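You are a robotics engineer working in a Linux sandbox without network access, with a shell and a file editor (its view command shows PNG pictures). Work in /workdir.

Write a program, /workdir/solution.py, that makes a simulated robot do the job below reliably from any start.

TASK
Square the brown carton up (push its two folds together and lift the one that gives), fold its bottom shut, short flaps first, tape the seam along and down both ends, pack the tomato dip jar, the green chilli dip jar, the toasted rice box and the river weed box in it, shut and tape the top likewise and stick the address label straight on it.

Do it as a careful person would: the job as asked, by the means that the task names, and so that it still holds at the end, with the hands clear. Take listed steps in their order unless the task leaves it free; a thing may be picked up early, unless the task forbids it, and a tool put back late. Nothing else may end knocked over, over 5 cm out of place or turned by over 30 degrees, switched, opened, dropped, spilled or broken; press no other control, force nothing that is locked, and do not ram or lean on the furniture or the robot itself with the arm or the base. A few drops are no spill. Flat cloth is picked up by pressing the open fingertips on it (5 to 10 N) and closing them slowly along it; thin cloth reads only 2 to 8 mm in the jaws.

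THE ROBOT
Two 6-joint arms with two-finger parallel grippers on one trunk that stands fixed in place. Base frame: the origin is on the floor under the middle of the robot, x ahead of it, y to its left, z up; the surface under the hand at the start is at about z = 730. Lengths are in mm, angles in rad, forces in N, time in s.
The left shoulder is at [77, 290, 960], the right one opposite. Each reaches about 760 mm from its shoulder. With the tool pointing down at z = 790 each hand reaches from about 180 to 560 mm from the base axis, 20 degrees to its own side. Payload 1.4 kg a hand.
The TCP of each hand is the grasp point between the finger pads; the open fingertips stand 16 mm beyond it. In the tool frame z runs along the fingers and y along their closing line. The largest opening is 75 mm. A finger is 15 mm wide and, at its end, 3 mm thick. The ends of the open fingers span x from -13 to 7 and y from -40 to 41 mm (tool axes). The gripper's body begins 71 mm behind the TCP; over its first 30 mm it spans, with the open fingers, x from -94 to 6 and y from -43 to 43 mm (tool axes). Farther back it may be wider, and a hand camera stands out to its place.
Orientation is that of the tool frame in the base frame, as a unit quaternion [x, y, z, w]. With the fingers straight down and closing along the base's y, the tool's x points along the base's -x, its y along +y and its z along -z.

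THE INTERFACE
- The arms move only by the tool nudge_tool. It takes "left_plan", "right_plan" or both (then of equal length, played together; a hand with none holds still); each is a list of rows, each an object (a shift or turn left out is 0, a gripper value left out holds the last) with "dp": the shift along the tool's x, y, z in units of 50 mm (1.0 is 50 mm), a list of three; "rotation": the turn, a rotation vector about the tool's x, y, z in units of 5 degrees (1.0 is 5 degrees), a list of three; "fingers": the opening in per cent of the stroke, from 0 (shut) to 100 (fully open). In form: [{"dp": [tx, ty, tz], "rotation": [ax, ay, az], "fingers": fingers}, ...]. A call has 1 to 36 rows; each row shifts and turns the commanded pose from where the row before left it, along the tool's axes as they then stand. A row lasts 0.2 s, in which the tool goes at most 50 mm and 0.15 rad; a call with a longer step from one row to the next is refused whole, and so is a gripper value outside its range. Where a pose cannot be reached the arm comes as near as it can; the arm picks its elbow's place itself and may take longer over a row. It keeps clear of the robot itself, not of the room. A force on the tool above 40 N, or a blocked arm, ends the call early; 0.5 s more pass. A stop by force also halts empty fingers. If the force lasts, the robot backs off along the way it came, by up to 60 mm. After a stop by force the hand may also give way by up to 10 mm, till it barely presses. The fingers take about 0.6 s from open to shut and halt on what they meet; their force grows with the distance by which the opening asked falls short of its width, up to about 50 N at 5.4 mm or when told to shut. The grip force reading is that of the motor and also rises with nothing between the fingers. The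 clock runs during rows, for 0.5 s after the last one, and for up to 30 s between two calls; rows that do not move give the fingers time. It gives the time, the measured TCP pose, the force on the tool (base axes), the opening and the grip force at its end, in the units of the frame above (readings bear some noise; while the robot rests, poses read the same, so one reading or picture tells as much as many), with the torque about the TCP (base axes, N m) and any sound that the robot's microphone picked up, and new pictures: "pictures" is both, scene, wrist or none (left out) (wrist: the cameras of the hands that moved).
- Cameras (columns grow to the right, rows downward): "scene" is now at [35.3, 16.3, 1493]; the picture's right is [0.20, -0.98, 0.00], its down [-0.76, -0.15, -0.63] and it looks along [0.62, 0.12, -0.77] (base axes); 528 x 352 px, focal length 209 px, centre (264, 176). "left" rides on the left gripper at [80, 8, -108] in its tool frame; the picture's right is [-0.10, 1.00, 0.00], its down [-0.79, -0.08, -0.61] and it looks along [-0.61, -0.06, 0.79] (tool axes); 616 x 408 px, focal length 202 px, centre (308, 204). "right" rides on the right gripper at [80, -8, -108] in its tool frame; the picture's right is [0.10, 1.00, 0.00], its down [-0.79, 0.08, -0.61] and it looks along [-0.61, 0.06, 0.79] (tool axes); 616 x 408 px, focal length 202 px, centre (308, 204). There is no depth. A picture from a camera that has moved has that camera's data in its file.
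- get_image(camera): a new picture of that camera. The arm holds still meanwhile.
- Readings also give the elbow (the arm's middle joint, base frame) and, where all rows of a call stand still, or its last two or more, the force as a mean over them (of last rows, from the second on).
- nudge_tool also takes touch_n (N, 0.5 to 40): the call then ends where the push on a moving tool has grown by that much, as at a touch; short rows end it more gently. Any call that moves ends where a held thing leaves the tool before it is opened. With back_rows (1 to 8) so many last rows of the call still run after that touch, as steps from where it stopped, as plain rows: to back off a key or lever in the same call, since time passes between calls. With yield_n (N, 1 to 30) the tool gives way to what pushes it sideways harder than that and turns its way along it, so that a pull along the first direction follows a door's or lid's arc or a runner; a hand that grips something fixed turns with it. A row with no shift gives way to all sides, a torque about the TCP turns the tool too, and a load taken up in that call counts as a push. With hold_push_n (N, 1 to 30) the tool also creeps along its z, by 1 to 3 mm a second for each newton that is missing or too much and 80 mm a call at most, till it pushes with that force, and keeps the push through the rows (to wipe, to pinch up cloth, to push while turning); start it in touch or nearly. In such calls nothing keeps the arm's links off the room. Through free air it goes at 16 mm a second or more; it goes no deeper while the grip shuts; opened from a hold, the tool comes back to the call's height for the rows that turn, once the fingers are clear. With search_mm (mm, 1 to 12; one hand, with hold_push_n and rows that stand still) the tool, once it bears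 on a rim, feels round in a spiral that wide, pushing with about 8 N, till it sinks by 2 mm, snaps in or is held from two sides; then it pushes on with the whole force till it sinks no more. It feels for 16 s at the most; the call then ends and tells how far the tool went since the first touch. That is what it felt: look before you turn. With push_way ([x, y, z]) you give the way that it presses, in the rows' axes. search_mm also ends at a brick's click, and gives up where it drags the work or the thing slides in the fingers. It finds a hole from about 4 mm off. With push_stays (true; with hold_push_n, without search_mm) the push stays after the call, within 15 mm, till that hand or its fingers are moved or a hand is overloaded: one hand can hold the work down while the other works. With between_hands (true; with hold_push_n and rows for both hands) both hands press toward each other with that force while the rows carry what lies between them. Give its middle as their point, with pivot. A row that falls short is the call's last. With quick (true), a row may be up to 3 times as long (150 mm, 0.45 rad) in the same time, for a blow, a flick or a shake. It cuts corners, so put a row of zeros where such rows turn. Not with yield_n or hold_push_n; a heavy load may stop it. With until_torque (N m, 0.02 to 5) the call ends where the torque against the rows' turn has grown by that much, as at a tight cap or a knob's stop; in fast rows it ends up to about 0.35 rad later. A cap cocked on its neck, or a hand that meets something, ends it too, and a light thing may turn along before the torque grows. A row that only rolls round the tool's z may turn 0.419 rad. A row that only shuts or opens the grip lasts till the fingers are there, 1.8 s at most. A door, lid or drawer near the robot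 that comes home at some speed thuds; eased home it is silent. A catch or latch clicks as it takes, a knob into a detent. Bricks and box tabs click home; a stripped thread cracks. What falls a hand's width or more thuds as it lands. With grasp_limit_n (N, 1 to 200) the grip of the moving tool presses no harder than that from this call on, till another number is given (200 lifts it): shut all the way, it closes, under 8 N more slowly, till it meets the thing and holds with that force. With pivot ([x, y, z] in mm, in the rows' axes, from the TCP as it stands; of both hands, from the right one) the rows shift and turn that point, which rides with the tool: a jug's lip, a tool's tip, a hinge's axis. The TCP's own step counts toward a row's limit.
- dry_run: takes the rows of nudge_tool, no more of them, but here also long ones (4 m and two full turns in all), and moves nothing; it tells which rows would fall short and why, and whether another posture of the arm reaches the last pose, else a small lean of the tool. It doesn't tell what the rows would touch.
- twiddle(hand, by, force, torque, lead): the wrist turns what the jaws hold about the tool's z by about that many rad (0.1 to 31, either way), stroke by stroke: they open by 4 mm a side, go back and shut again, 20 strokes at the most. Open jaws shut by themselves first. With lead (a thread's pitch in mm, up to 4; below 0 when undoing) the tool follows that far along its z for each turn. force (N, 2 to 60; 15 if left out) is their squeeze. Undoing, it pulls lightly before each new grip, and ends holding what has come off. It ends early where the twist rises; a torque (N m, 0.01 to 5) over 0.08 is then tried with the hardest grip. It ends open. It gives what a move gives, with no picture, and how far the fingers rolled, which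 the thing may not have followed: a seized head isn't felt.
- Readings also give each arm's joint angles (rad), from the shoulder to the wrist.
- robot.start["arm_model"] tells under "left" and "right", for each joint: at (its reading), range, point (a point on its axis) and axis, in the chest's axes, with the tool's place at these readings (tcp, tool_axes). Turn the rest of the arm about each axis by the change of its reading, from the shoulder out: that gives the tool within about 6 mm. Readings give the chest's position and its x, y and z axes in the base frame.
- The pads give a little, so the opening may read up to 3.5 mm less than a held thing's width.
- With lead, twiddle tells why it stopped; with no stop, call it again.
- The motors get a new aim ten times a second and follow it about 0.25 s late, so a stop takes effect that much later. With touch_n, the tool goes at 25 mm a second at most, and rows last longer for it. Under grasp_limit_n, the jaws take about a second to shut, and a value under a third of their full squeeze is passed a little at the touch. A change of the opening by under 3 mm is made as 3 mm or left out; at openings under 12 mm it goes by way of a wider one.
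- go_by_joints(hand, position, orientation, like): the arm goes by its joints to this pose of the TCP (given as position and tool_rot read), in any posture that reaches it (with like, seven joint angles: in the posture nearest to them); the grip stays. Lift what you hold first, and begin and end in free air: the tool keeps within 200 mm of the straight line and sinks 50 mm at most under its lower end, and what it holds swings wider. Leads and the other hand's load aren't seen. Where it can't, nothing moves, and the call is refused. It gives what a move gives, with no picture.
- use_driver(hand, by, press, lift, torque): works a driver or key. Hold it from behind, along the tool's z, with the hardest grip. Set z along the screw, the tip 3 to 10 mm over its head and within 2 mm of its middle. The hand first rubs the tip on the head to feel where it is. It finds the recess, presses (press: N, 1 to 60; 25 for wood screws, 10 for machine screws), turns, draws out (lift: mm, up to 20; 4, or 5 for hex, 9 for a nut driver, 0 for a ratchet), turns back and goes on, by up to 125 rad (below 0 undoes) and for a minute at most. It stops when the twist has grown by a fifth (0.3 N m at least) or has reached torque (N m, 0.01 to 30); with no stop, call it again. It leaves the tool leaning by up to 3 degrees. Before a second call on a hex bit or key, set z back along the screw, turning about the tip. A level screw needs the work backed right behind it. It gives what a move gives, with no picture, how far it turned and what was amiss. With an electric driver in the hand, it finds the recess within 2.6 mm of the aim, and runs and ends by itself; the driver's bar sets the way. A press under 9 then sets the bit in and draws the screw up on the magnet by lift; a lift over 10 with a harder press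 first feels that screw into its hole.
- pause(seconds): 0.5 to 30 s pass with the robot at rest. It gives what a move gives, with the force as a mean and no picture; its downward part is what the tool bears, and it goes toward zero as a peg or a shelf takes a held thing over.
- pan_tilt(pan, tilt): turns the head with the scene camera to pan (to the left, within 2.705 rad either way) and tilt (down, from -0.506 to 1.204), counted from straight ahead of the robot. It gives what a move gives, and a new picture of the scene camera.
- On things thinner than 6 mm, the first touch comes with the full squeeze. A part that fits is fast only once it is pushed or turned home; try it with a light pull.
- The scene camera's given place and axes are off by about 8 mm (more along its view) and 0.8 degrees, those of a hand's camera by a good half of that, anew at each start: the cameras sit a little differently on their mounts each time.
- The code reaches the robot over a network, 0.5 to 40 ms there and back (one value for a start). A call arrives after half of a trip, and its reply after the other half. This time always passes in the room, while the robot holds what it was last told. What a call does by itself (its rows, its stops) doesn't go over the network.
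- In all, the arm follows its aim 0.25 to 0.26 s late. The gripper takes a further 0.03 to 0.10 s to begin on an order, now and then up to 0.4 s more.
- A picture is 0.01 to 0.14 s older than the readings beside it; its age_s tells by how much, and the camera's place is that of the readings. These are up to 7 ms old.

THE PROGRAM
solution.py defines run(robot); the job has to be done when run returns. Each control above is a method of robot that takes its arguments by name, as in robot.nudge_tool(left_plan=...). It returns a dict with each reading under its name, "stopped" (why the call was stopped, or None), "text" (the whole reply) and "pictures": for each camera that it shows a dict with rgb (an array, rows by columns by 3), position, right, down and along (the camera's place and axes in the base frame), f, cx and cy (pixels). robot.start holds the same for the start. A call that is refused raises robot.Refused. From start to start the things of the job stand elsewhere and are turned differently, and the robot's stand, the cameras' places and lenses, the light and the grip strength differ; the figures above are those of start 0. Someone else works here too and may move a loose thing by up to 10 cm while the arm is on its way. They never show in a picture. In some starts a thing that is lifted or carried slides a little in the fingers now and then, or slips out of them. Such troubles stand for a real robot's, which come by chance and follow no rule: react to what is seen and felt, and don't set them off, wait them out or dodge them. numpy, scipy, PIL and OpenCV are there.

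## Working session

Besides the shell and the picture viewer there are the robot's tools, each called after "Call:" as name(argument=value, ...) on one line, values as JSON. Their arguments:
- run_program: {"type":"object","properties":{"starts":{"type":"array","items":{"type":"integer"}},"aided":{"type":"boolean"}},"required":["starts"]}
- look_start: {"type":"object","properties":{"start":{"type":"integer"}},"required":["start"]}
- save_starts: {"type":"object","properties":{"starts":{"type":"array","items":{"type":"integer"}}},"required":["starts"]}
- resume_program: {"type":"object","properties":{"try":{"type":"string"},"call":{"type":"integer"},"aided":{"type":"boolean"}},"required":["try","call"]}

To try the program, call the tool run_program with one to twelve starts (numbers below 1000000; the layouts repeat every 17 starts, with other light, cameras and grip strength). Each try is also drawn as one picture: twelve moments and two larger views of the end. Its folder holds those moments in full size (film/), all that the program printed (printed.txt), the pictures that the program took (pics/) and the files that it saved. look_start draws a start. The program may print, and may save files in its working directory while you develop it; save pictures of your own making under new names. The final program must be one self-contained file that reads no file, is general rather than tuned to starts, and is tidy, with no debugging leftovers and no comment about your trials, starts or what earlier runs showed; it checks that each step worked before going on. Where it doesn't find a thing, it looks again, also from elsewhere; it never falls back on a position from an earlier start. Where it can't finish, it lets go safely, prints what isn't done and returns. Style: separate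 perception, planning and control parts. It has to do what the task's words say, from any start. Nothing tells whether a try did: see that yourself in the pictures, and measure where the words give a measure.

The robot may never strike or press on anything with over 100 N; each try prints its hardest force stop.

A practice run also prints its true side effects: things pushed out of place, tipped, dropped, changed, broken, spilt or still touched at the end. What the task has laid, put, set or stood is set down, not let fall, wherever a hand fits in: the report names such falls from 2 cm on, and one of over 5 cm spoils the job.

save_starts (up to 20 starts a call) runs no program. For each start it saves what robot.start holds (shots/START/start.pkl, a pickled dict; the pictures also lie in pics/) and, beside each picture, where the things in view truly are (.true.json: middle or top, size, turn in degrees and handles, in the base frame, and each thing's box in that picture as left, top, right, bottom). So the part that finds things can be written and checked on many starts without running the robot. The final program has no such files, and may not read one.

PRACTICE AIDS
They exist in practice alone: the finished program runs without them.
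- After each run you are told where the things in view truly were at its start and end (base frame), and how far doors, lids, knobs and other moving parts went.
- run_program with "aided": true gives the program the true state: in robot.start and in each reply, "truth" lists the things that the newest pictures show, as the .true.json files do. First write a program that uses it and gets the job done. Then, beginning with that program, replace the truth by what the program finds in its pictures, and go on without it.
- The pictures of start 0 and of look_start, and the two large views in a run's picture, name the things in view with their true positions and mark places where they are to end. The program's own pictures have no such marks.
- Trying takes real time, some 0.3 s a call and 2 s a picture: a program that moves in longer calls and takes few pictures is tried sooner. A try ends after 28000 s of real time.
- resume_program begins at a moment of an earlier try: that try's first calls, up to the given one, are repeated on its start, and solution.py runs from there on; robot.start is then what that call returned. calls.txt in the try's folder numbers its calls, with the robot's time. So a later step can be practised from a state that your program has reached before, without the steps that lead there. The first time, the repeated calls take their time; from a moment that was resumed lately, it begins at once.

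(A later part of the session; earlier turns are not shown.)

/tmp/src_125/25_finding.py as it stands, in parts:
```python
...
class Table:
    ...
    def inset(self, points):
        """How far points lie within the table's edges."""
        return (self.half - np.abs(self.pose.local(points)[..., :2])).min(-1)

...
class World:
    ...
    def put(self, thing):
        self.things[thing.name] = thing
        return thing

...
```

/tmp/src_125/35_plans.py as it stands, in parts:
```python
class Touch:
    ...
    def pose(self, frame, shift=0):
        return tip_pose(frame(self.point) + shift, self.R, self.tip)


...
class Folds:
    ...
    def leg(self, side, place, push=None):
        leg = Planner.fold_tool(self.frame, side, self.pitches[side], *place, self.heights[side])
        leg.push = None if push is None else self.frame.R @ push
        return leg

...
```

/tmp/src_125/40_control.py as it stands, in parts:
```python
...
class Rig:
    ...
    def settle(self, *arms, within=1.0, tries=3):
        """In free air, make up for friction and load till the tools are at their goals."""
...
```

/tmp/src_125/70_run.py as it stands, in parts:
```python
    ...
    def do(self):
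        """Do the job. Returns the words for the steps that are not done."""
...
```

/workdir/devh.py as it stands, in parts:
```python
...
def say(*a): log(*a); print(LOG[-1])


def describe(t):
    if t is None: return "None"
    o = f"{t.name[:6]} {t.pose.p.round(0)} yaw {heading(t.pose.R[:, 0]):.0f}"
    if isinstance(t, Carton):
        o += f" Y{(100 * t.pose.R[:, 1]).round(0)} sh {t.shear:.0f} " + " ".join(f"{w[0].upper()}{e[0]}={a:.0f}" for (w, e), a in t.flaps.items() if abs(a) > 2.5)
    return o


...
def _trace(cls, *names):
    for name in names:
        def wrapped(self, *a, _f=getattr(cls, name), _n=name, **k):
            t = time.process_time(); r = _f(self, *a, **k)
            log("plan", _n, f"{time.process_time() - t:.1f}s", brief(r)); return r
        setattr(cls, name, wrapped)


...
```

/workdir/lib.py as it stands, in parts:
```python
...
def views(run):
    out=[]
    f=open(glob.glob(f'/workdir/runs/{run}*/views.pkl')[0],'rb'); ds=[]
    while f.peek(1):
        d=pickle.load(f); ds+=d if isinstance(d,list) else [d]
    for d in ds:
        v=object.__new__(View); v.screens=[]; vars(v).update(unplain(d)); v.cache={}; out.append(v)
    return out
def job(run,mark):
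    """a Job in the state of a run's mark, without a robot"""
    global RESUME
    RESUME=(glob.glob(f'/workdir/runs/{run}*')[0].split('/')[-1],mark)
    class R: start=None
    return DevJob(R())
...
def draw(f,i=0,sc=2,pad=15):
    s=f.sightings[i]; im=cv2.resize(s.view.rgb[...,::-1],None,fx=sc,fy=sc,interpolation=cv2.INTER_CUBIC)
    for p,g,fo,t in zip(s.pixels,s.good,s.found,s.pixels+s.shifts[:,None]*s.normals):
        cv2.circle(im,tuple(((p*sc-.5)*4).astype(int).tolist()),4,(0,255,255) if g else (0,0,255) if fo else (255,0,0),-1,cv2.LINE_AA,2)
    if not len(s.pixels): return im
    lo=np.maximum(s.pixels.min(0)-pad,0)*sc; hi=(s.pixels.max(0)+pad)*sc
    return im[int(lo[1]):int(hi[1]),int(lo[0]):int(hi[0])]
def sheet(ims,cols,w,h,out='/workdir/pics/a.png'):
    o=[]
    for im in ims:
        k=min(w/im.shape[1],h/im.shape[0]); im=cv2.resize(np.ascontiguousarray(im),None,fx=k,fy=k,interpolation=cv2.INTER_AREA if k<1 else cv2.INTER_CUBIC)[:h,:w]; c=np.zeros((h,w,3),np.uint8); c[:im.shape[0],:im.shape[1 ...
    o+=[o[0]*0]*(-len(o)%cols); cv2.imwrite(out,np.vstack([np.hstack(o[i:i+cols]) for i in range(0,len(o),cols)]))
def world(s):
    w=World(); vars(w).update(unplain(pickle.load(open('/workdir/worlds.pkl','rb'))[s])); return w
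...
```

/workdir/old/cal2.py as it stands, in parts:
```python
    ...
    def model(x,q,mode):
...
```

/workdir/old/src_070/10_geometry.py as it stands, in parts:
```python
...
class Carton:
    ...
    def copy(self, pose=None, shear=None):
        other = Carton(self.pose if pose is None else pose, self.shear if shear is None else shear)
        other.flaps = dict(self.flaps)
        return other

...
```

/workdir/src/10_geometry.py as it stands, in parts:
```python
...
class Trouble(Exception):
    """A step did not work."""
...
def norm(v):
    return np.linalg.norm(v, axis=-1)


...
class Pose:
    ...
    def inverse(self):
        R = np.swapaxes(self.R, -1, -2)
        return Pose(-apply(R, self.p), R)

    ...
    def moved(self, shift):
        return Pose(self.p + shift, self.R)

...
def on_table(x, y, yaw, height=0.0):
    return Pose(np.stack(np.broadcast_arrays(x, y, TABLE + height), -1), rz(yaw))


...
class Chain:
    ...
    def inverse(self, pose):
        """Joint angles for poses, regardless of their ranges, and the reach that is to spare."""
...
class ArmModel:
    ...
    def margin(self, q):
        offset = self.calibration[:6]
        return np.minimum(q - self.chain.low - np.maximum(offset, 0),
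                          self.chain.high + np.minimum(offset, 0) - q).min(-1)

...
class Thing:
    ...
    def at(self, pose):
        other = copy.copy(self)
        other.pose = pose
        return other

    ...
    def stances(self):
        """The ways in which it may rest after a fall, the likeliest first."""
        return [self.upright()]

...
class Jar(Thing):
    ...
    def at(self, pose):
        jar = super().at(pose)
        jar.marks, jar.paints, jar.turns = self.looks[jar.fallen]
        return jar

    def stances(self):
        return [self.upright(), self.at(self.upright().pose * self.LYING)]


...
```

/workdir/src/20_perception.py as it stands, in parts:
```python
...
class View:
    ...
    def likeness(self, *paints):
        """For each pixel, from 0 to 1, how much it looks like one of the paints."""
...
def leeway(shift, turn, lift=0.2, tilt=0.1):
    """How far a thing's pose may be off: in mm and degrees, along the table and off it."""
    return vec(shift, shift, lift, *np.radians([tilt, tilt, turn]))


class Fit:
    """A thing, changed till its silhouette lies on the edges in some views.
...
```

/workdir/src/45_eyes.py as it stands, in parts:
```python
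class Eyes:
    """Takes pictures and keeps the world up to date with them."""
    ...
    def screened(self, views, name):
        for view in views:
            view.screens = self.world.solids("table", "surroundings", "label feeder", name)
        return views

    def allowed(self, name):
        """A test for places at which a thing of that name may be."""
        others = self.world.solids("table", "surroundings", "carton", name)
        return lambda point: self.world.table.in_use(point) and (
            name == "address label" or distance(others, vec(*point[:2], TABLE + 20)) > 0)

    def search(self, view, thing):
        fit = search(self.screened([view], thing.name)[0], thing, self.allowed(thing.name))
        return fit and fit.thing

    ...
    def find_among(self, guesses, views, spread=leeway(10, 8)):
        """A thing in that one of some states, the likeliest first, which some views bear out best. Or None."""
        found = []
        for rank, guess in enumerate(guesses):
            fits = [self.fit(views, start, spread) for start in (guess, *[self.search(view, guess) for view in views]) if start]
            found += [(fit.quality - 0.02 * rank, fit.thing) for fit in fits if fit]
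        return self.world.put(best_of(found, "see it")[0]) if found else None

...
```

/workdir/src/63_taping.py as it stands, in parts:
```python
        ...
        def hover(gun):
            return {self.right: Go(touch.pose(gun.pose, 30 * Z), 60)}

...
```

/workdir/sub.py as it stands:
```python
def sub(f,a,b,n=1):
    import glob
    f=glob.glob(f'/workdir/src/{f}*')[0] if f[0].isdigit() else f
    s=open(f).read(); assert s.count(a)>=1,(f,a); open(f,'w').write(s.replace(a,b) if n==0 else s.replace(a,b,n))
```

View /workdir/pics/a.png

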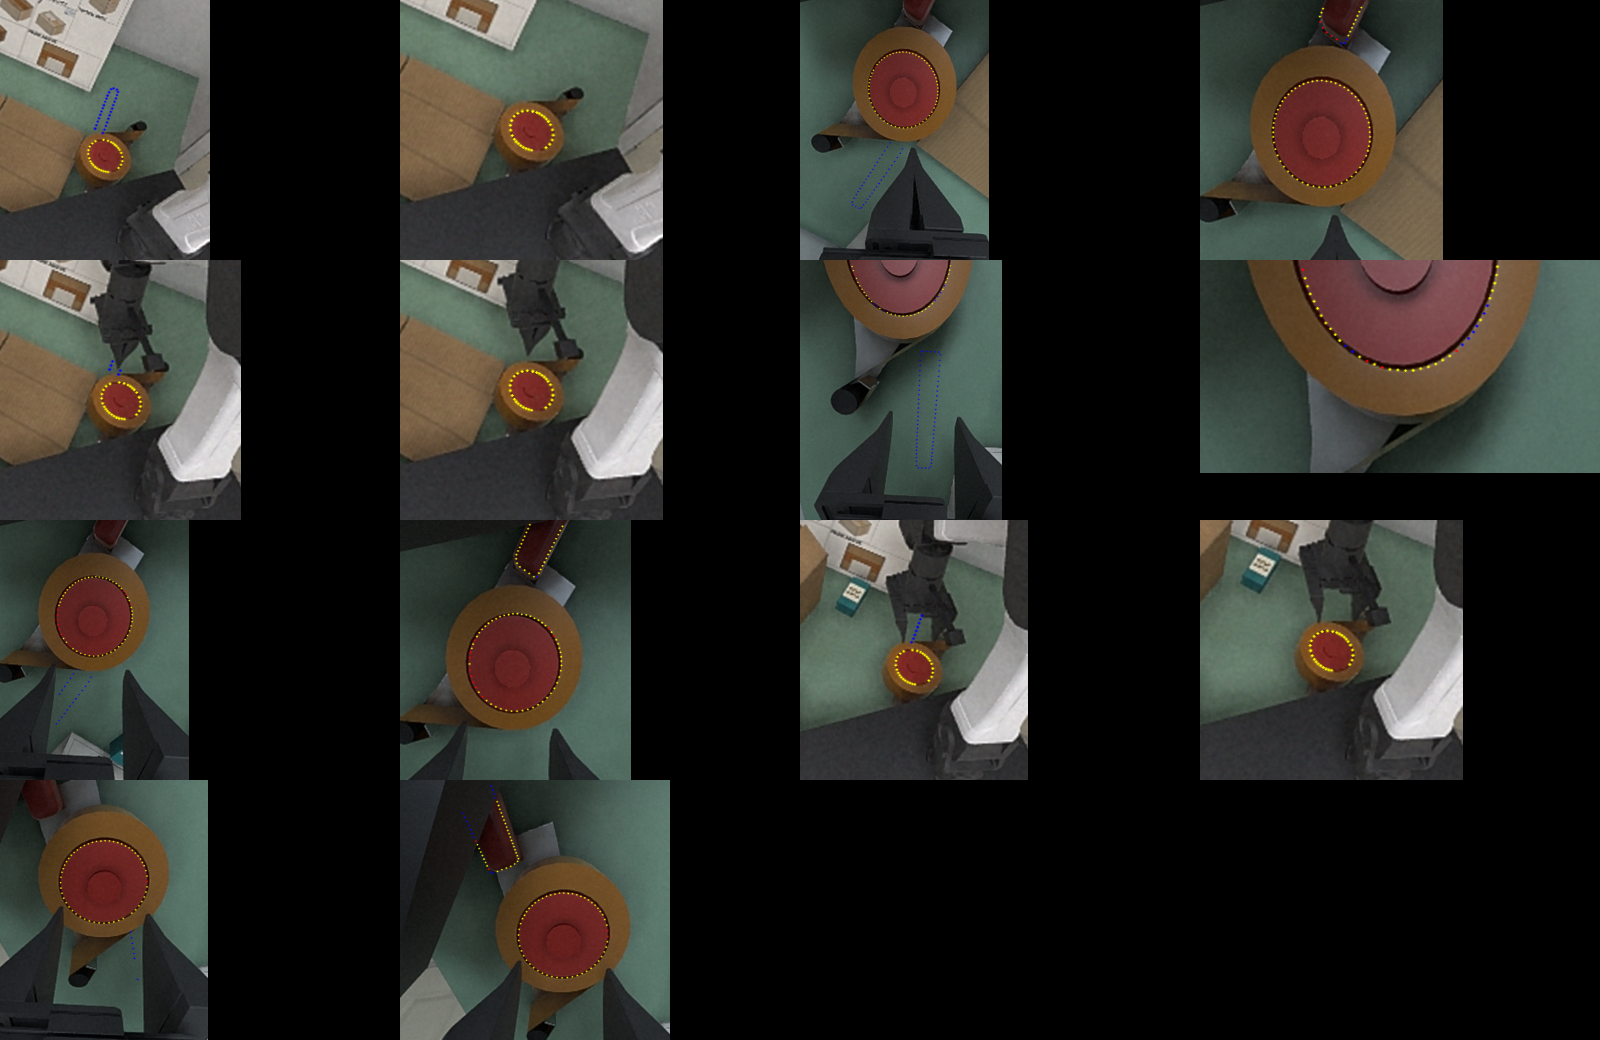

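```bash
cd /workdir && export OMP_NUM_THREADS=1 OPENBLAS_NUM_THREADS=1 && for s in 71 72 80 69; do echo "--- $s"; grep -nE "find|AMONG|!!|==|plan|DROP" runs/125_start$s/log.txt | sed -n '/DROP green/,$p' | cut -c1-190 | head -24; done; echo --- 73;  grep -nE "find|AMONG|!!|==|plan|DROP" runs/125_start73/log.txt | sed -n '/== up2/,$p' | cut -c1-190 | head -12
```

```text
--- 71
655:[698] DROP green chilli dip jar [363.   3. 851.] 1.0
658:[700] !! chilli Trouble('dropped on purpose') pack:3460 put_in:3468 go:2672 dropping:3834
669:[715] AMONG None None None TRUE [([326.0, -70.0, 756.0], 155.0, 90)]
670:[716] find [] None | moved None | TRUE [([326.0, -70.0, 756.0], 155.0, 90)]
671:[717] find [] None | moved None | TRUE [([326.0, -70.0, 756.0], 155.0, 90)]
673:[720] find ['right'] None | moved None | TRUE [([326.0, -70.0, 756.0], 155.0, 90)]
675:[723] find ['right'] None | moved None | TRUE [([326.0, -70.0, 756.0], 155.0, 90)]
678:[727] find ['left'] None | moved None | TRUE [([326.0, -70.0, 756.0], 155.0, 90)]
680:[730] find ['left'] None | moved None | TRUE [([326.0, -70.0, 756.0], 155.0, 90)]
682:[731] plan packing 0.1s Hold(right <[ 0.  0. 65.] x[ 34. -93.  16.] z[  5. -15. -99.]> 75) <[-77. -28.   2.] x[ 17. -98.  -7.] z[  0.  -7. 100.]>
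684:[735] find ['right'] None | moved None | TRUE [([326.0, -70.0, 756.0], 155.0, 90)]
686:[737] find [] None | moved None | TRUE [([326.0, -70.0, 756.0], 155.0, 90)]
688:[740] find ['right'] None | moved None | TRUE [([326.0, -70.0, 756.0], 155.0, 90)]
690:[743] find ['right'] None | moved None | TRUE [([326.0, -70.0, 756.0], 155.0, 90)]
693:[747] find ['left'] None | moved None | TRUE [([326.0, -70.0, 756.0], 155.0, 90)]
695:[750] find ['left'] None | moved None | TRUE [([326.0, -70.0, 756.0], 155.0, 90)]
697:[751] !! chilli Trouble('the green chilli dip jar was not found') pack:3458 fetch:2934 approach:2739 locate:2707
707:[766] AMONG None None None TRUE [([326.0, -70.0, 756.0], 155.0, 90)]
708:[767] find [] None | moved None | TRUE [([326.0, -70.0, 756.0], 155.0, 90)]
709:[768] find [] None | moved None | TRUE [([326.0, -70.0, 756.0], 155.0, 90)]
711:[771] find ['right'] None | moved None | TRUE [([326.0, -70.0, 756.0], 155.0, 90)]
713:[774] find ['right'] None | moved None | TRUE [([326.0, -70.0, 756.0], 155.0, 90)]
716:[778] find ['left'] None | moved None | TRUE [([326.0, -70.0, 756.0], 155.0, 90)]
718:[781] find ['left'] None | moved None | TRUE [([326.0, -70.0, 756.0], 155.0, 90)]
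--- 72
696:[750] DROP green chilli dip jar [394.  55. 843.] 1.0
699:[752] !! chilli Trouble('dropped on purpose') pack:3460 put_in:3468 go:2672 dropping:3834
710:[767] AMONG green  [417.  34. 757.] yaw 110 [ 0.9  0.3 -0.1] [-0.   1.  -0.1] TRUE [([450.0, 48.0, 756.0], -72.0, 90)]
711:[767] plan packing 0.1s None
712:[767] plan staging 1.8s None
713:[767] plan move_away 0.5s Hold(right <[ 0. 24. 36.] x[ 11. -97. -24.] z[ 39.  26. -88.]> 75) <[ 423. -350.  730.] x[ 95. -32.   0.] z[  0.   0. 100.]>
715:[769] find ['right'] toaste [489. 124. 730.] yaw 26 | moved [18.  1.  0.] | TRUE [([492.0, 127.0, 750.0], 28.0, 0)]
716:[769] plan move_away 0.4s Hold(right <[ 0. 24. 36.] x[ 15. -67. -73.] z[ 14.  74. -65.]> 75) <[ 438. -335.  730.] x[ 83. -56.   0.] z[  0.   0. 100.]>
718:[771] find ['right'] toaste [488. 124. 730.] yaw 28 | moved [-0.  1.  0.] | TRUE [([492.0, 127.0, 750.0], 28.0, 0)]
738:[791] find ['right'] toaste [ 438. -336.  730.] yaw -35 | moved [-0. -1.  0.] | TRUE [([444.0, -332.0, 750.0], -35.0, 0)]
739:[791] plan packing 0.1s None
740:[791] plan staging 1.3s None
741:[791] plan move_away 0.2s Hold(right <[ 0.  0. 31.] x[ 26.  77. -59.] z[ 31. -64. -70.]> 75) <[ 408. -440.  730.] x[-64.  77.   0.] z[  0.   0. 100.]>
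743:[793] find ['right'] river  [576. 112. 730.] yaw 70 | moved [ 2. -4.  0.] | TRUE [([582.0, 115.0, 747.0], -110.0, 0)]
760:[810] find ['right'] river  [ 408. -440.  730.] yaw 130 | moved [-0.  0.  0.] | TRUE [([415.0, -437.0, 747.0], -50.0, 0)]
761:[810] plan packing 0.1s None
762:[810] plan staging 0.9s None
763:[810] plan move_away 0.1s None
764:[810] plan lay_handier 0.1s Hold(left <[ 0.  5. 59.] x[   0.    0. -100.] z[  -0. -100.   -0.]> 66.0) <[378.  60. 757.] x[-99.  17.   0.] z[17. 98. -5.]>
767:[814] find ['left'] green  [416.  35. 757.] yaw 110 | moved [-1.  1. -0.] | TRUE [([450.0, 48.0, 756.0], -72.0, 90)]
776:[821] !! chilli Trouble('a move ended early: stopped in row 3 (left hand): the held thing left the tool; the commanded pose is now the measured one') pack:3461 get_at:2916 <genexpr>:2916
787:[837] AMONG green  [437.  12. 757.] yaw 110 [ 0.9  0.3 -0.1] [-0.   1.  -0.1] TRUE [([472.0, 27.0, 756.0], -81.0, 97)]
788:[837] plan packing 0.1s None
789:[837] plan staging 1.1s None
--- 80
723:[771] DROP green chilli dip jar [346.  23. 836.] 1.0
726:[773] !! chilli Trouble('dropped on purpose') pack:3460 put_in:3468 go:2672 dropping:3834
737:[788] AMONG green  [394.  45. 757.] yaw 52 [ 0.8 -0.6 -0.1] [ 0.   1.  -0.1] TRUE [([425.0, 27.0, 756.0], 53.0, 90)]
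738:[788] plan packing 0.0s None
739:[788] plan staging 2.2s None
740:[788] plan move_away 0.1s None
741:[788] plan lay_handier 0.1s None
742:[788] !! chilli Trouble('the green chilli dip jar is not in the carton') pack:3463
749:[796] plan packing 0.0s None
750:[796] plan staging 2.2s None
751:[796] plan move_away 0.1s None
752:[796] plan lay_handier 0.1s None
753:[796] !! chilli Trouble('the green chilli dip jar is not in the carton') pack:3463
760:[804] plan packing 0.0s None
761:[804] plan staging 2.2s None
762:[804] plan move_away 0.1s None
763:[804] plan lay_handier 0.1s None
764:[804] !! chilli Trouble('the green chilli dip jar is not in the carton') pack:3463
770:[811] plan packing 0.0s None
771:[811] plan staging 2.1s None
772:[811] plan move_away 0.1s None
773:[811] plan lay_handier 0.1s None
774:[811] !! chilli Trouble('the green chilli dip jar is not in the carton') pack:3463
--- 69
540:[589] DROP green chilli dip jar [403.  76. 847.] 1.0
542:[591] !! chilli Trouble('dropped on purpose') pack:3460 put_in:3468 go:2672 dropping:3834
553:[606] AMONG None None None TRUE [([411.0, 59.0, 803.0], -150.0, 0)]
554:[607] find [] green  [435.  64. 730.] yaw -3 | moved [ 1. -0.  0.] | TRUE [([411.0, 59.0, 803.0], -150.0, 0)]
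555:[607] plan packing 0.1s Hold(right <[ 0.  0. 65.] x[ 86. -49.  16.] z[ 14.  -8. -99.]> 75) <[-77. -28.   2.] x[-50. -86.  -6.] z[  0.  -7. 100.]>
557:[610] find ['right'] None | moved None | TRUE [([411.0, 59.0, 803.0], -150.0, 0)]
559:[612] find [] green  [435.  64. 730.] yaw -3 | moved [-0. -0.  0.] | TRUE [([411.0, 59.0, 803.0], -150.0, 0)]
573:[628] plan check_grip 0.1s False
574:[630] find ['right'] carton [ 459. -152.  778.] yaw -36 Y[ -0.  -1. 100.] sh 90 Fb=90 Rb=90 Rt=-4 Bb=90 Bt=7 Lb=90 | moved [-24. -21.  -1.] | TRUE carton [ 458. -153.  780.] yaw -36 Y[  
584:[639] !! chilli Trouble('something is in the way of the green chilli dip jar') pack:3460 put_in:3476
600:[657] plan pinch 0.1s Touch([108.5  20.    0. ] z[  6.  76. -64.] x[20. 62. 76.]) Touch([-108.5   20.     0. ] z[ 54. -22. -82.] x[74. 60. 32.])
603:[663] find ['right', 'left'] carton [ 446. -154.  782.] yaw -41 Y[  1.   1. 100.] sh 90 Fb=90 Rb=90 Bb=90 Lb=90 | moved [-4. -4.  4.] | TRUE carton [ 449. -151.  780.] yaw -41 Y[ -0.   0
616:[676] find [] carton [ 488. -131.  780.] yaw -48 Y[ -1.   1. 100.] sh 90 Fb=90 Rb=90 Bb=90 Lb=90 | moved [ 3. -1. -0.] | TRUE carton [ 488. -131.  780.] yaw -48 Y[  0.   0. 100.] sh 90 F
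617:[676] plan packing 0.1s Hold(right <[ 0.  0. 65.] x[ 85. -49.  21.] z[ 18. -10. -98.]> 75) <[-77. -28.   2.] x[-50. -86.  -6.] z[  0.  -7. 100.]>
621:[683] find ['right'] None | moved None | TRUE [([467.0, 39.0, 756.0], -103.0, 97)]
623:[685] find [] None | moved None | TRUE [([467.0, 39.0, 756.0], -103.0, 97)]
625:[688] find ['right'] None | moved None | TRUE [([467.0, 39.0, 756.0], -103.0, 97)]
627:[692] find ['right'] None | moved None | TRUE [([467.0, 39.0, 756.0], -103.0, 97)]
630:[696] find ['left'] None | moved None | TRUE [([467.0, 39.0, 756.0], -103.0, 97)]
632:[699] find ['left'] None | moved None | TRUE [([467.0, 39.0, 756.0], -103.0, 97)]
634:[700] !! chilli Trouble('the green chilli dip jar was not found') pack:3458 fetch:2934 approach:2739 locate:2707
644:[714] AMONG green  [448.  63. 757.] yaw 35 [ 0.6 -0.8 -0.1] [ 0.   1.  -0.1] TRUE [([467.0, 39.0, 756.0], -103.0, 97)]
645:[714] plan packing 0.1s None
646:[714] plan staging 2.5s None
--- 73
518:[569] == up2
519:[569] plan packing 0.0s None
520:[569] plan staging 4.5s Hold(left <[ 0.  0. 62.] x[-87. -50.   0.] z[   0.    0. -100.]> 75) <[378.   2. 730.] x[91. 40.  0.] z[  0.   0. 100.]>
522:[571] find ['left'] tomato [438. 183. 730.] yaw 24 | moved [-0.  2. -0.] | TRUE [([445.0, 183.0, 763.0], -75.0, 0)]
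540:[589] find ['left'] tomato [381.  -0. 730.] yaw 24 | moved [ 3. -2. -0.] | TRUE [([388.0, 2.0, 763.0], -79.0, 0)]
541:[589] plan packing 0.0s Hold(right <[ 0.  0. 65.] x[-86. -50.   5.] z[  -5.   -3. -100.]> 66.0) <[-77.  46.   4.] x[ 64. -76. -11.] z[  0. -14.  99.]>
544:[592] find ['right'] tomato [385.   7. 730.] yaw 24 | moved [ 5.  7. -0.] | TRUE [([396.0, 21.0, 763.0], -78.0, 0)]
555:[602] !! tomato Trouble('the grip missed the tomato dip jar') pack:3458 fetch:2935 pick:2781
565:[616] AMONG tomato [408.  60. 730.] yaw 23 [-0.  0.  1.] [ 0. -0.  1.] TRUE [([414.0, 63.0, 763.0], -76.0, 0)]
566:[616] plan packing 0.0s Hold(right <[ 0.  0. 65.] x[ 64. -76.   5.] z[   3.   -4. -100.]> 75) <[-77.  46.   4.] x[-94. -34.  -5.] z[  0. -14.  99.]>
568:[619] find ['right'] tomato [411.  62. 730.] yaw 24 | moved [ 2.  2. -0.] | TRUE [([414.0, 63.0, 763.0], -76.0, 0)]
581:[629] !! tomato Trouble('a move ended early: stopped in row 8 (right hand): the held thing left the tool; the commanded pose is now the measured one') pack:3460 put_in:3468 go:2672 dropp
```

```bash
cd /workdir && export OMP_NUM_THREADS=1 OPENBLAS_NUM_THREADS=1 && sed -n 540,600p runs/125_start73/log.txt | cut -c1-170; cat > /tmp/s.py <<'E'
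from lib import *
ims=[]
for run,ns in (('125_start71',range(708,716)),('125_start72',range(830,838)),('125_start80',range(782,789))):
    V=[v for v in views(run) if v.n in ns][-3:]
    for v in V:
        im=v.rgb[...,::-1].copy(); cv2.putText(im,f'{run[-2:]} {v.n} {v.name}',(5,20),0,.7,(0,0,255),2); ims.append(im if v.name!='scene' else im[100:290,100:400])
sheet(ims,3,520,345)
E
timeout 200 python - < /tmp/s.py
```

```text
[589] find ['left'] tomato [381.  -0. 730.] yaw 24 | moved [ 3. -2. -0.] | TRUE [([388.0, 2.0, 763.0], -79.0, 0)]
[589] plan packing 0.0s Hold(right <[ 0.  0. 65.] x[-86. -50.   5.] z[  -5.   -3. -100.]> 66.0) <[-77.  46.   4.] x[ 64. -76. -11.] z[  0. -14.  99.]>
[590]      L [236. 433. 986.] lag[-1. -1. -1.] w63.8
[591]      R [382.   0. 851.] lag[ 0.  2. -2.] w66.1
[592] find ['right'] tomato [385.   7. 730.] yaw 24 | moved [ 5.  7. -0.] | TRUE [([396.0, 21.0, 763.0], -78.0, 0)]
[593]      R [388.   9. 850.] lag[-1.  0. -1.] w66.1
[594]      R [387.  10. 850.] lag[-0. -1. -1.] w66.1
[595]      R [386.  10. 849.] lag[ 1. -2. -0.] w66.1
[596]      R [385.   7. 844.] lag[2. 2. 5.] w66.1
[597]      R [382.   4. 794.] lag[4. 3. 5.] w66.1
[598]      R [384.   5. 798.] lag[1. 2. 1.] w66.1
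[599]      R [386.   7. 785.] lag[-2. -1. -6.] w66.1
[600]      R [386.   6. 782.] lag[-1.  0. -3.] w0.0
[601]      R [386.   5. 783.] lag[-1.  0. -3.] w66.1
[602]      R [389.  10. 852.] lag[-2. -1. -3.] w66.1
[602] !! tomato Trouble('the grip missed the tomato dip jar') pack:3458 fetch:2935 pick:2781
[603]      L [235. 433. 986.] lag[ 0. -1. -0.] w63.8 R [389.  10. 852.] lag[-0.  0. -1.] w66.1
[604]      R [389.  10. 852.] lag[-1.  0. -0.] w66.1
[605]      L [235. 433. 986.] lag[ 0. -1. -0.] w63.8
[606]      R [ 133. -564.  986.] lag[-1. -1. -1.] w66.1
[607]      R [ 133. -564.  985.] lag[-1. -1. -0.] w66.1
[608]      L [235. 433. 986.] lag[ 0. -1. -0.] w63.8
[611]      L [296. 190. 928.] lag[ 3. -1. -1.] w63.8
[613]      L [378.  73. 990.] lag[ 1. -0.  0.] w63.8
[615]      L [235. 432. 986.] lag[ 0.  0. -1.] w63.8
[616] AMONG tomato [408.  60. 730.] yaw 23 [-0.  0.  1.] [ 0. -0.  1.] TRUE [([414.0, 63.0, 763.0], -76.0, 0)]
[616] plan packing 0.0s Hold(right <[ 0.  0. 65.] x[ 64. -76.   5.] z[   3.   -4. -100.]> 75) <[-77.  46.   4.] x[-94. -34.  -5.] z[  0. -14.  99.]>
[617]      R [405.  61. 851.] lag[ 1.  0. -2.] w74.9
[619] find ['right'] tomato [411.  62. 730.] yaw 24 | moved [ 2.  2. -0.] | TRUE [([414.0, 63.0, 763.0], -76.0, 0)]
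[620]      R [407.  64. 850.] lag[ 1. -0. -1.] w74.9
[621]      R [408.  64. 851.] lag[ 0. -0. -2.] w74.9
[622]      R [407.  62. 847.] lag[1. 1. 2.] w74.9
[623]      R [408.  64. 848.] lag[ 0. -0.  1.] w74.9
[624]      R [412.  63. 800.] lag[-2. -1. -1.] w74.9
[625]      R [410.  62. 796.] lag[0. 0. 3.] w74.9
[626]      R [412.  63. 779.] lag[-0. -1.  0.] w74.9
[627]      R [411.  63. 779.] lag[ 0. -1.  0.] w42.6
[628]      R [407.  59. 792.] lag[ 4.  3. 17.] w42.6
[628] low way 2421 0.1s [406  38 115] [372  26 166] [385  35 208] [412  20 242] [441 -36 255] [455 -74 262]
[629]    STOP stopped in row 8 (right hand): the held thing left the tool; the commanded pose is now the measured one
[629]      R [397.  25. 837.] lag[0. 0. 0.] w0.0
[629] !! tomato Trouble('a move ended early: stopped in row 8 (right hand): the held thing left the tool; the commanded pose is now the measured one') pack:3460 put_in:34
[630]      L [233. 431. 986.] lag[1. 1. 0.] w63.8 R [397.  26. 838.] lag[ 0. -1. -0.] w0.0
[631]      R [397.  25. 837.] lag[ 0. -0. -0.] w23.9
[632]      R [397.  25. 837.] lag[ 0. -0. -0.] w23.9
[633]      L [233. 432. 985.] lag[1. 0. 0.] w63.8
[634]      R [ 131. -565.  986.] lag[ 1.  0. -1.] w23.9
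[636]      R [ 132. -565.  986.] lag[ 0. -0. -1.] w23.9
[637]      L [233. 432. 986.] lag[1. 0. 0.] w63.8
[640]      L [382. 155. 926.] lag[1. 1. 1.] w63.8
[642]      L [301.  76. 969.] lag[ 1. -0.  0.] w63.8
[644]      L [235. 434. 983.] lag[ 1. -2.  2.] w63.8
[645] AMONG tomato [392.  17. 730.] yaw -31 [0. 0. 1.] [-0. -0.  1.] TRUE [([397.0, 19.0, 763.0], -106.0, 0)]
[645] plan packing 0.0s Hold(right <[ 0.  0. 65.] x[  -0. -100.    5.] z[  -0.   -5. -100.]> 75) <[-77.  46.   4.] x[-50. -86. -12.] z[  0. -14.  99.]>
[646]      R [394.  21. 846.] lag[-1. -1.  3.] w74.9
[647] find ['right'] tomato [395.  24. 730.] yaw -31 | moved [3. 7. 0.] | TRUE [([397.0, 19.0, 763.0], -106.0, 0)]
[648]      R [431.  61. 847.] lag[-34. -35.   2.] w74.9 J0.17@3
[649]      R [426.  57. 826.] lag[-29. -30.  23.] w74.9 J0.22@3
[650]      R [438.  70. 854.] lag[-41. -44.  -5.] w74.9 J0.23@3
[651]      R [435.  68. 849.] lag[-38. -41.  -0.] w74.9 J0.22@3
[652]      R [376.   7. 797.] lag[19. 17.  2.] w74.9
```

View /workdir/pics/a.png

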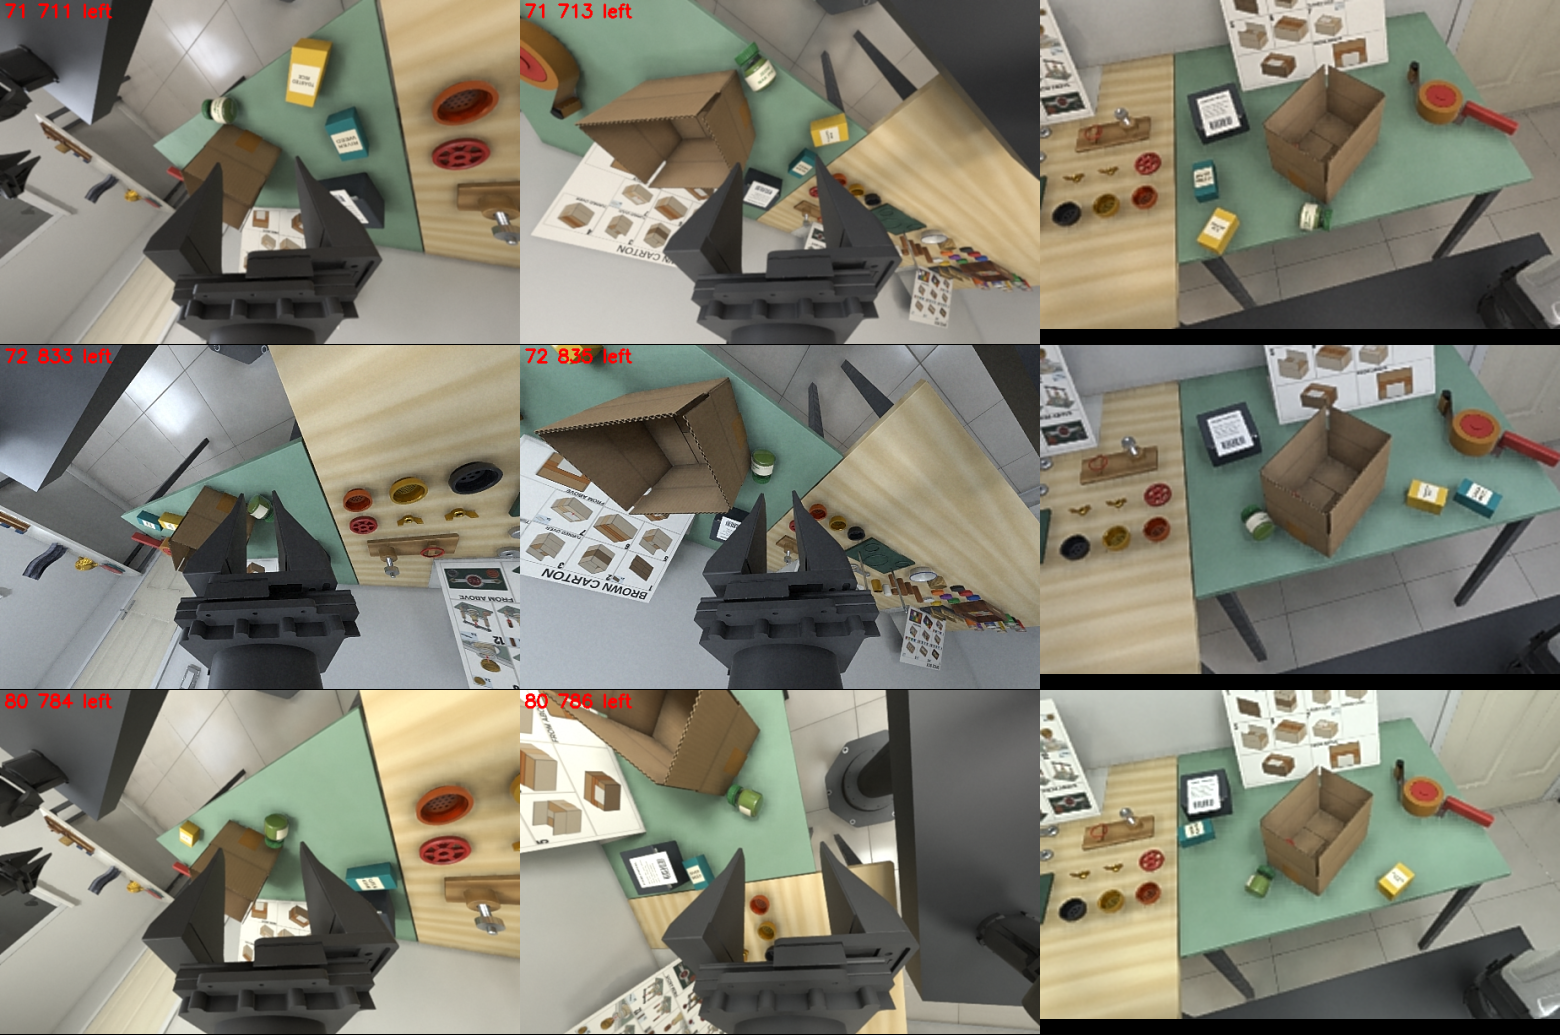

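```bash
cd /workdir && export OMP_NUM_THREADS=1 OPENBLAS_NUM_THREADS=1 && cat > /tmp/s.py <<'E'
from lib import *
j=job('125_start71','tomato'); 
V={v.n:v for v in views('125_start71') if 708<=v.n<=716}
vs=[V[711],V[713],V[715]]; name='green chilli dip jar'
g=j.world[name].at(on_table(363,3,0))
for k,s in enumerate(g.stances()):
    for v in vs:
        r=j.eyes.search(v,s); print(k,v.n,describe(r))
        if r:
            f=Fit(j.eyes.screened(vs,name),r,leeway(10,8),20); print('     ',describe(f.thing),round(f.quality,2),f.count)
best=None
for yaw in range(0,360,20):
    s=g.at(on_table(326,-70,yaw)).stances()[1]; s=s.at(s.pose.moved(-33*s.pose.R[:,2]*(1,1,0)))
    f=Fit(j.eyes.screened(vs,name),s,leeway(10,8),20)
    if best is None or f.quality>best.quality: best=f
print(describe(best.thing),best.quality,best.count,j.eyes.allowed(name)(best.thing.pose.p),j.world.table.inset(best.thing.pose.p))
ims=[draw(best,i,6) for i in range(3)]
for p in (['green'],['green','olive','cream']):
  for v,s in zip(vs,best.sightings):
    lo=np.maximum(s.pixels.min(0)-15,0).astype(int); hi=(s.pixels.max(0)+15).astype(int)
    ims.append(np.uint8(np.dstack([v.likeness(*p)[lo[1]:hi[1],lo[0]:hi[0]]]*3)*255))
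sheet(ims,3,330,300)
E
timeout 200 python - < /tmp/s.py
```

```text
0 711 None
0 713 None
0 715 None
1 711 None
1 713 None
1 715 None
green  [340. -40. 757.] yaw -24 0.6 78 True 39.55832226693536
```

View /workdir/pics/a.png

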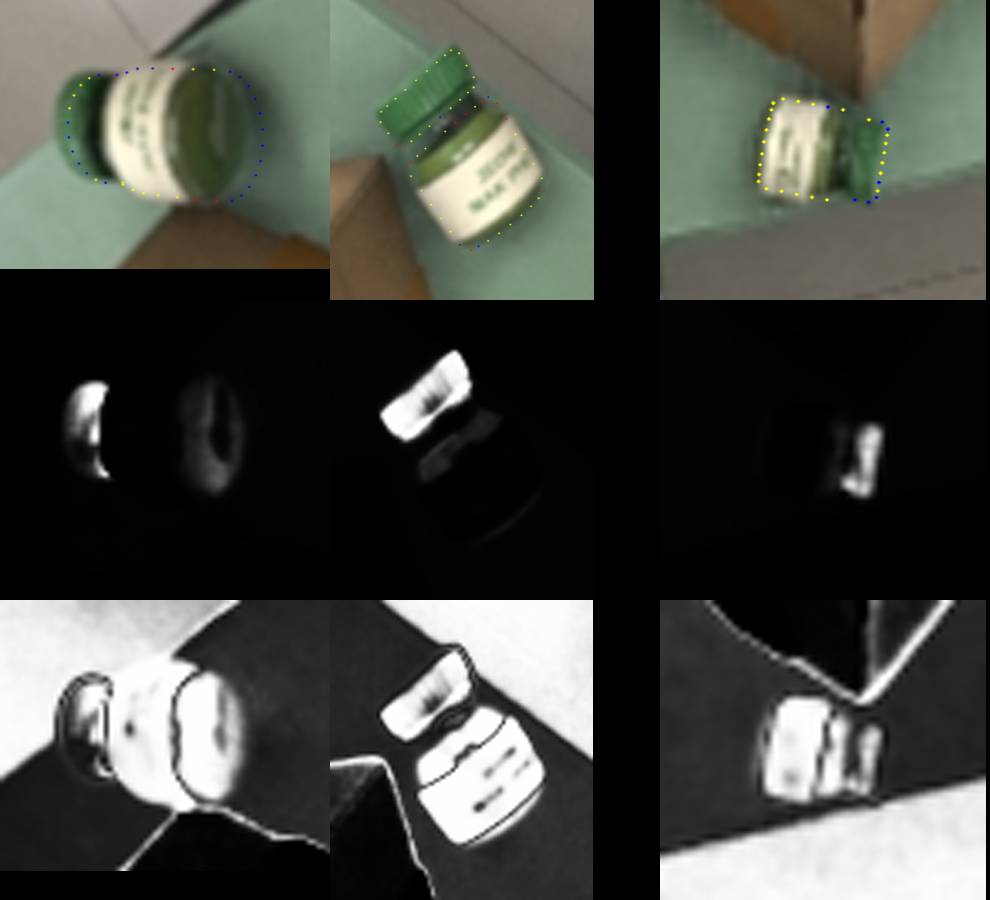

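```bash
cd /workdir && export OMP_NUM_THREADS=1 OPENBLAS_NUM_THREADS=1 && cat > /tmp/e.py <<'E'
from sub import sub
sub('25','for overlap, pose in guesses[:4] if overlap > max(0.15, 0.7 * guesses[0][0])]','for overlap, pose in guesses[:24 if thing.fallen else 4] if overlap > max(0.15, 0.7 * guesses[0][0] * (not thing.fallen))]')
E
python /tmp/e.py; cat > /tmp/s.py <<'E'
from lib import *
name='green chilli dip jar'
for run,ns in (('125_start71',(711,713,715)),('125_start72',(833,835,837)),('125_start80',(784,786,788)),('125_start71',(762,764,766))):
    j=job(run,'tomato'); V={v.n:v for v in views(run) if v.n in ns}; vs=list(V.values())
    g=j.world[name].at(on_table(363,3,0)); t=time.time()
    for v in vs:
        r=j.eyes.search(v,g.stances()[1]); print('  ',v.n,describe(r),r and round(Fit(j.eyes.screened(vs,name),r,leeway(10,8),20).quality,2))
    r=j.eyes.find_among(g.stances(),vs); print(run,describe(r),r and r.pose((0,0,33)).round(0),[x['centre'] for x in vs[-1].truth if x['name'].endswith(name)],round(time.time()-t,1))
E
timeout 200 python - < /tmp/s.py
```

```text
   711 None None
   713 green  [339. -40. 757.] yaw -25 0.61
   715 None None
125_start71 green  [339. -39. 757.] yaw -23 [326. -70. 755.] [[326.0, -70.0, 756.0]] 1.0
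   833 None None
   835 green  [438.  12. 757.] yaw 111 0.88
   837 None None
125_start72 green  [439.  11. 757.] yaw 112 [469.  23. 755.] [[472.0, 27.0, 756.0]] 1.0
   784 green  [394.  42. 757.] yaw 51 0.74
   786 green  [394.  45. 757.] yaw 52 0.74
   788 None None
125_start80 green  [394.  45. 757.] yaw 52 [420.  24. 755.] [[425.0, 27.0, 756.0]] 2.0
   762 None None
   764 green  [340. -42. 757.] yaw -24 0.62
   766 None None
125_start71 green  [339. -41. 757.] yaw -24 [326. -72. 755.] [[326.0, -70.0, 756.0]] 1.1
```

```bash
cd /workdir && grep -n "def inverse" -A48 src/10_geometry.py | sed -n '/class Chain\|margin/,$p' | head -5; sed -n '/^class Chain/,/^class ArmModel/p' src/10_geometry.py; grep -h "lag\[" runs/12[2-5]_start*/log.txt | grep -v " p\[" | grep -E "J0\.[12]" | wc -l;  grep "lag\[" runs/12[2-5]_start*/log.txt | grep -v " p\[" | grep -E "J0\.[12]" | cut -c1-150 | awk -F: '{c[$1]++; if(c[$1]<=2) print}' | head -40
```

```text
283-        return q, np.minimum(self.margin(q), spare / 80)
284-
285-    def margin(self, q):
286-        offset = self.calibration[:6]
287-        return np.minimum(q - self.chain.low - np.maximum(offset, 0),
class Chain:
    """An arm's kinematics as its motors tell them."""
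    JOINTS = [0, 1, 3, 4, 5, 6]
    SHOULDER, UPPER, FORE, WRIST, HAND = 20.0, 264.0, vec(245, 0, 60), 74.0, vec(44, 0, 166.3)
    FOLDED_ELBOW = 2.55
    TOOL = np.array([[0.0, 0, 1], [0, 1, 0], [-1, 0, 0]])

    def __init__(self, name, model):
        self.side = 1 if name == "right" else -1
        self.base = vec(60, -300 * self.side, 960)
        self.low, self.high = np.array(model["range"])[self.JOINTS].T
        self.high[2] = min(self.high[2], self.FOLDED_ELBOW)

    def links(self, q):
        """The tool's pose, and a point and the direction of each joint's axis."""
        q = np.moveaxis(q, -1, 0)
        yaw = about(2, self.side * q[0])
        upper = yaw @ about(1, q[1])
        fore = upper @ about(1, q[2] - np.pi / 2)
        link = fore @ about(1, q[3])
        wrist = link @ about(2, self.side * (np.pi / 2 - q[4]))
        tool = wrist @ about(0, self.side * q[5]) @ self.TOOL
        points = self.base + np.cumsum(np.stack(
            [0 * yaw[..., 0], self.SHOULDER * yaw[..., 0], self.UPPER * upper[..., 2],
             fore @ self.FORE, self.WRIST * link[..., 0], 0 * yaw[..., 0]], -2), -2)
        directions = np.stack([self.side * yaw[..., 2], yaw[..., 1], yaw[..., 1], yaw[..., 1],
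                               -self.side * link[..., 2], self.side * wrist[..., 0]], -2)
        return Pose(points[..., 5, :] + tool @ self.HAND, tool), points, directions

    def forward(self, q):
        return self.links(q)[0]

    def inverse(self, pose):
        """Joint angles for poses, regardless of their ranges, and the reach that is to spare."""
        wrist = pose(-self.HAND) - self.base
        yaw = np.arctan2(wrist[..., 1], wrist[..., 0])
        R = about(2, -yaw) @ pose.R @ self.TOOL.T
        pitch = np.arctan2(-R[..., 2, 0], R[..., 0, 0])
        swing = np.arcsin(np.clip(R[..., 1, 0], -1, 1))
        roll = np.arctan2(-R[..., 1, 2], R[..., 1, 1])
        ahead = norm(wrist[..., :2]) - self.SHOULDER - self.WRIST * np.cos(pitch)
        up = wrist[..., 2] + self.WRIST * np.sin(pitch)
        span, fore = np.hypot(ahead, up), norm(self.FORE)
        bend = np.arccos(np.clip((span ** 2 - self.UPPER ** 2 - fore ** 2) / (2 * self.UPPER * fore), -1, 1))
        shoulder = np.arctan2(ahead, up) - np.arctan2(fore * np.sin(bend), self.UPPER + fore * np.cos(bend))
        elbow = bend + np.arctan2(self.FORE[2], self.FORE[0])
        q = [self.side * yaw, shoulder, elbow, pitch - shoulder - elbow + np.pi / 2,
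             np.pi / 2 - self.side * swing, self.side * roll]
        return np.stack(q, -1), self.UPPER + fore - span


class ArmModel:
21
runs/122_start44/log.txt:[203]      L [536. -31. 988.] lag[-28.   4. -47.] w2.8 J0.11@3
runs/122_start44/log.txt:[204]      L [544. -35. 987.] lag[-35.   8. -47.] w2.8 J0.20@3
runs/123_start36/log.txt:[982]      R [ 299. -402.  782.] lag[-10. -10. -42.] w21.4 J0.16@4
runs/123_start36/log.txt:[983]      R [ 301. -400.  781.] lag[-11. -11. -38.] w21.4 J0.13@4
runs/123_start40/log.txt:[908]      R [339. 101. 925.] lag[ 28. -34.  35.] w21.8 J0.21@1
runs/123_start58/log.txt:[246]      R [ 580. -208.  995.] lag[-30.  -6.  -5.] w0.0 J0.17@2
runs/123_start58/log.txt:[252]      R [ 570. -212.  996.] lag[-19.  -2.  -8.] w0.0 J0.14@2
runs/124_start62/log.txt:[202]      R [ 638. -129.  847.] lag[-1.  0.  5.] w61.8 J0.19@2
runs/124_start62/log.txt:[203]      R [ 145. -565. 1021.] lag[-13.  -0. -36.] w61.8 J0.16@2
runs/125_start69/log.txt:[618]      R [451.  44. 838.] lag[-17.  20. -40.] w74.9 J0.18@4
runs/125_start71/log.txt:[648]      R [345. 180. 841.] lag[-3. -8.  6.] w74.9 J0.25@2
runs/125_start72/log.txt:[147]      R [ 685. -181.  769.] lag[ 9.  3. 14.] w47.7 J0.12@2
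runs/125_start72/log.txt:[341]      L [538.  -8. 999.] lag[ 3. -3.  1.] w29.6 J0.26@2
runs/125_start73/log.txt:[648]      R [431.  61. 847.] lag[-34. -35.   2.] w74.9 J0.17@3
runs/125_start73/log.txt:[649]      R [426.  57. 826.] lag[-29. -30.  23.] w74.9 J0.22@3
```

```bash
cd /workdir && export OMP_NUM_THREADS=1 OPENBLAS_NUM_THREADS=1 && cat > /tmp/e.py <<'E'
from sub import sub
sub('10','np.minimum(self.margin(q), spare / 80)','np.minimum(self.margin(q), (spare - 5) / 80)')
sub('35','''(-24, -12, 0, 12, 24),
                                           (-24, -12, 0, 12, 24))''','''(-24, -12, 0, 12, 24),
                                           (-14, -7, 0, 7, 14))''')
sub('38','if score > 0.15]','if score > 0.3]')
sub('50','''            if length < 14 and angle < 0.14:
''','''            in_reach = all(arm.model.inverse(leg.to)[1] > 0 for arm, leg in hover(seen).items())
            if length < (14 if in_reach else 3) and angle < 0.14:
''')
sub('50','''                self.rig.settle(*legs)
                return seen, chosen
''','''                self.rig.settle(*legs)
                if max(norm(arm.lag) for arm in legs) > 15:
                    raise Trouble(f"a hand did not get to its place before the {name}")
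                return seen, chosen
''')
E
python /tmp/e.py; cp x.py /tmp/x_inject.py; echo "TRIES=4" > x.py; cat mkall.sh mk.sh; (timeout 570 ./mkall.sh > /tmp/mkall.txt 2>&1; tail -30 /tmp/mkall.txt | cut -c1-200)
```

```text
export OMP_NUM_THREADS=1 OPENBLAS_NUM_THREADS=1
cat src/*.py devh.py x.py > solution.py
(python fake.py 0 2 4 6 8 10 12 14 16 > /tmp/f1.txt 2>&1 &  python fake.py 1 3 5 7 9 11 13 15 > /tmp/f2.txt 2>&1; wait)
sort -n /tmp/f1.txt /tmp/f2.txt | cut -c1-150
cat src/*.py devh.py x.py > solution.py && python fake.py "$@"
0 4s [43] !! square TypeError('one.<locals>.<lambda>() takes 2 positional arguments but 4 were given') square_up:2997 open_up:3041 see_shear:3070 find
1 5s [68] !! square TypeError('one.<locals>.<lambda>() takes 2 positional arguments but 4 were given') square_up:2997 open_up:3041 see_shear:3070 find
2 7s [77] !! square TypeError('one.<locals>.<lambda>() takes 2 positional arguments but 4 were given') square_up:2997 open_up:3041 see_shear:3070 find
3 10s [82] !! square TypeError('one.<locals>.<lambda>() takes 2 positional arguments but 4 were given') square_up:2997 open_up:3041 see_shear:3070 fin
4 12s [105] !! square TypeError('one.<locals>.<lambda>() takes 2 positional arguments but 4 were given') square_up:2997 open_up:3041 see_shear:3070 fi
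5 8s [76] !! square TypeError('one.<locals>.<lambda>() takes 2 positional arguments but 4 were given') square_up:2997 open_up:3041 see_shear:3070 find
6 0s [31] !! square TypeError('one.<locals>.<lambda>() takes 2 positional arguments but 4 were given') square_up:2997 open_up:3041 see_shear:3070 find
7 12s [67] !! square TypeError('one.<locals>.<lambda>() takes 2 positional arguments but 4 were given') square_up:2997 open_up:3041 see_shear:3070 fin
8 8s [66] !! square TypeError('one.<locals>.<lambda>() takes 2 positional arguments but 4 were given') square_up:2997 open_up:3041 see_shear:3070 find
9 6s [65] !! square TypeError('one.<locals>.<lambda>() takes 2 positional arguments but 4 were given') square_up:2997 open_up:3041 see_shear:3070 find
10 6s [64] !! square TypeError('one.<locals>.<lambda>() takes 2 positional arguments but 4 were given') square_up:2997 open_up:3041 see_shear:3070 fin
11 10s [88] !! square TypeError('one.<locals>.<lambda>() takes 2 positional arguments but 4 were given') square_up:2997 open_up:3041 see_shear:3070 fi
12 6s [68] !! square TypeError('one.<locals>.<lambda>() takes 2 positional arguments but 4 were given') square_up:2997 open_up:3041 see_shear:3070 fin
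13 6s [69] !! square TypeError('one.<locals>.<lambda>() takes 2 positional arguments but 4 were given') square_up:2997 open_up:3041 see_shear:3070 fin
14 7s [98] !! square TypeError('one.<locals>.<lambda>() takes 2 positional arguments but 4 were given') square_up:2997 open_up:3041 see_shear:3070 fin
15 5s [65] !! square TypeError('one.<locals>.<lambda>() takes 2 positional arguments but 4 were given') square_up:2997 open_up:3041 see_shear:3070 fin
16 11s [105] !! square TypeError('one.<locals>.<lambda>() takes 2 positional arguments but 4 were given') square_up:2997 open_up:3041 see_shear:3070 f
```

```bash
cd /workdir && export OMP_NUM_THREADS=1 OPENBLAS_NUM_THREADS=1 && cat > x.py <<'E'
TRIES=5
def main(j):
    among=j.eyes.find_among
    def logged(G,*a):
        r=among(G,*a)
        if not isinstance(G[0],Carton): say('AMONG',describe(r),r and r.pose.R[:,2].round(2),r and r.pose.R[2].round(2),'TRUE',[(v['centre'],v['yaw'],v['tilt']) for n,v in j.rig.seen.items() if n.endswith(G[0].name)])
        return r
    j.eyes.find_among=logged
    say('undone',j.do())
def fake_patches():
    Eyes.find_among=lambda self,G,*a: self.world.put(G[0])
_trace(TapingPlanner,'toppling')
E
cp x.py /tmp/x_plain.py; (timeout 570 ./mkall.sh > /tmp/mkall.txt 2>&1; tail -30 /tmp/mkall.txt | cut -c1-200)
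```

```text
0 43s ok calls 626
1 37s ok calls 650
2 64s ok calls 733
3 53s ok calls 713
4 39s ok calls 706
5 38s ok calls 668
6 38s ok calls 626
7 55s ok calls 661
8 33s ok calls 671
9 43s ok calls 656
10 40s ok calls 636
11 44s ok calls 706
12 42s ok calls 673
13 33s ok calls 661
14 39s ok calls 704
15 42s ok calls 658
16 39s ok calls 707
```

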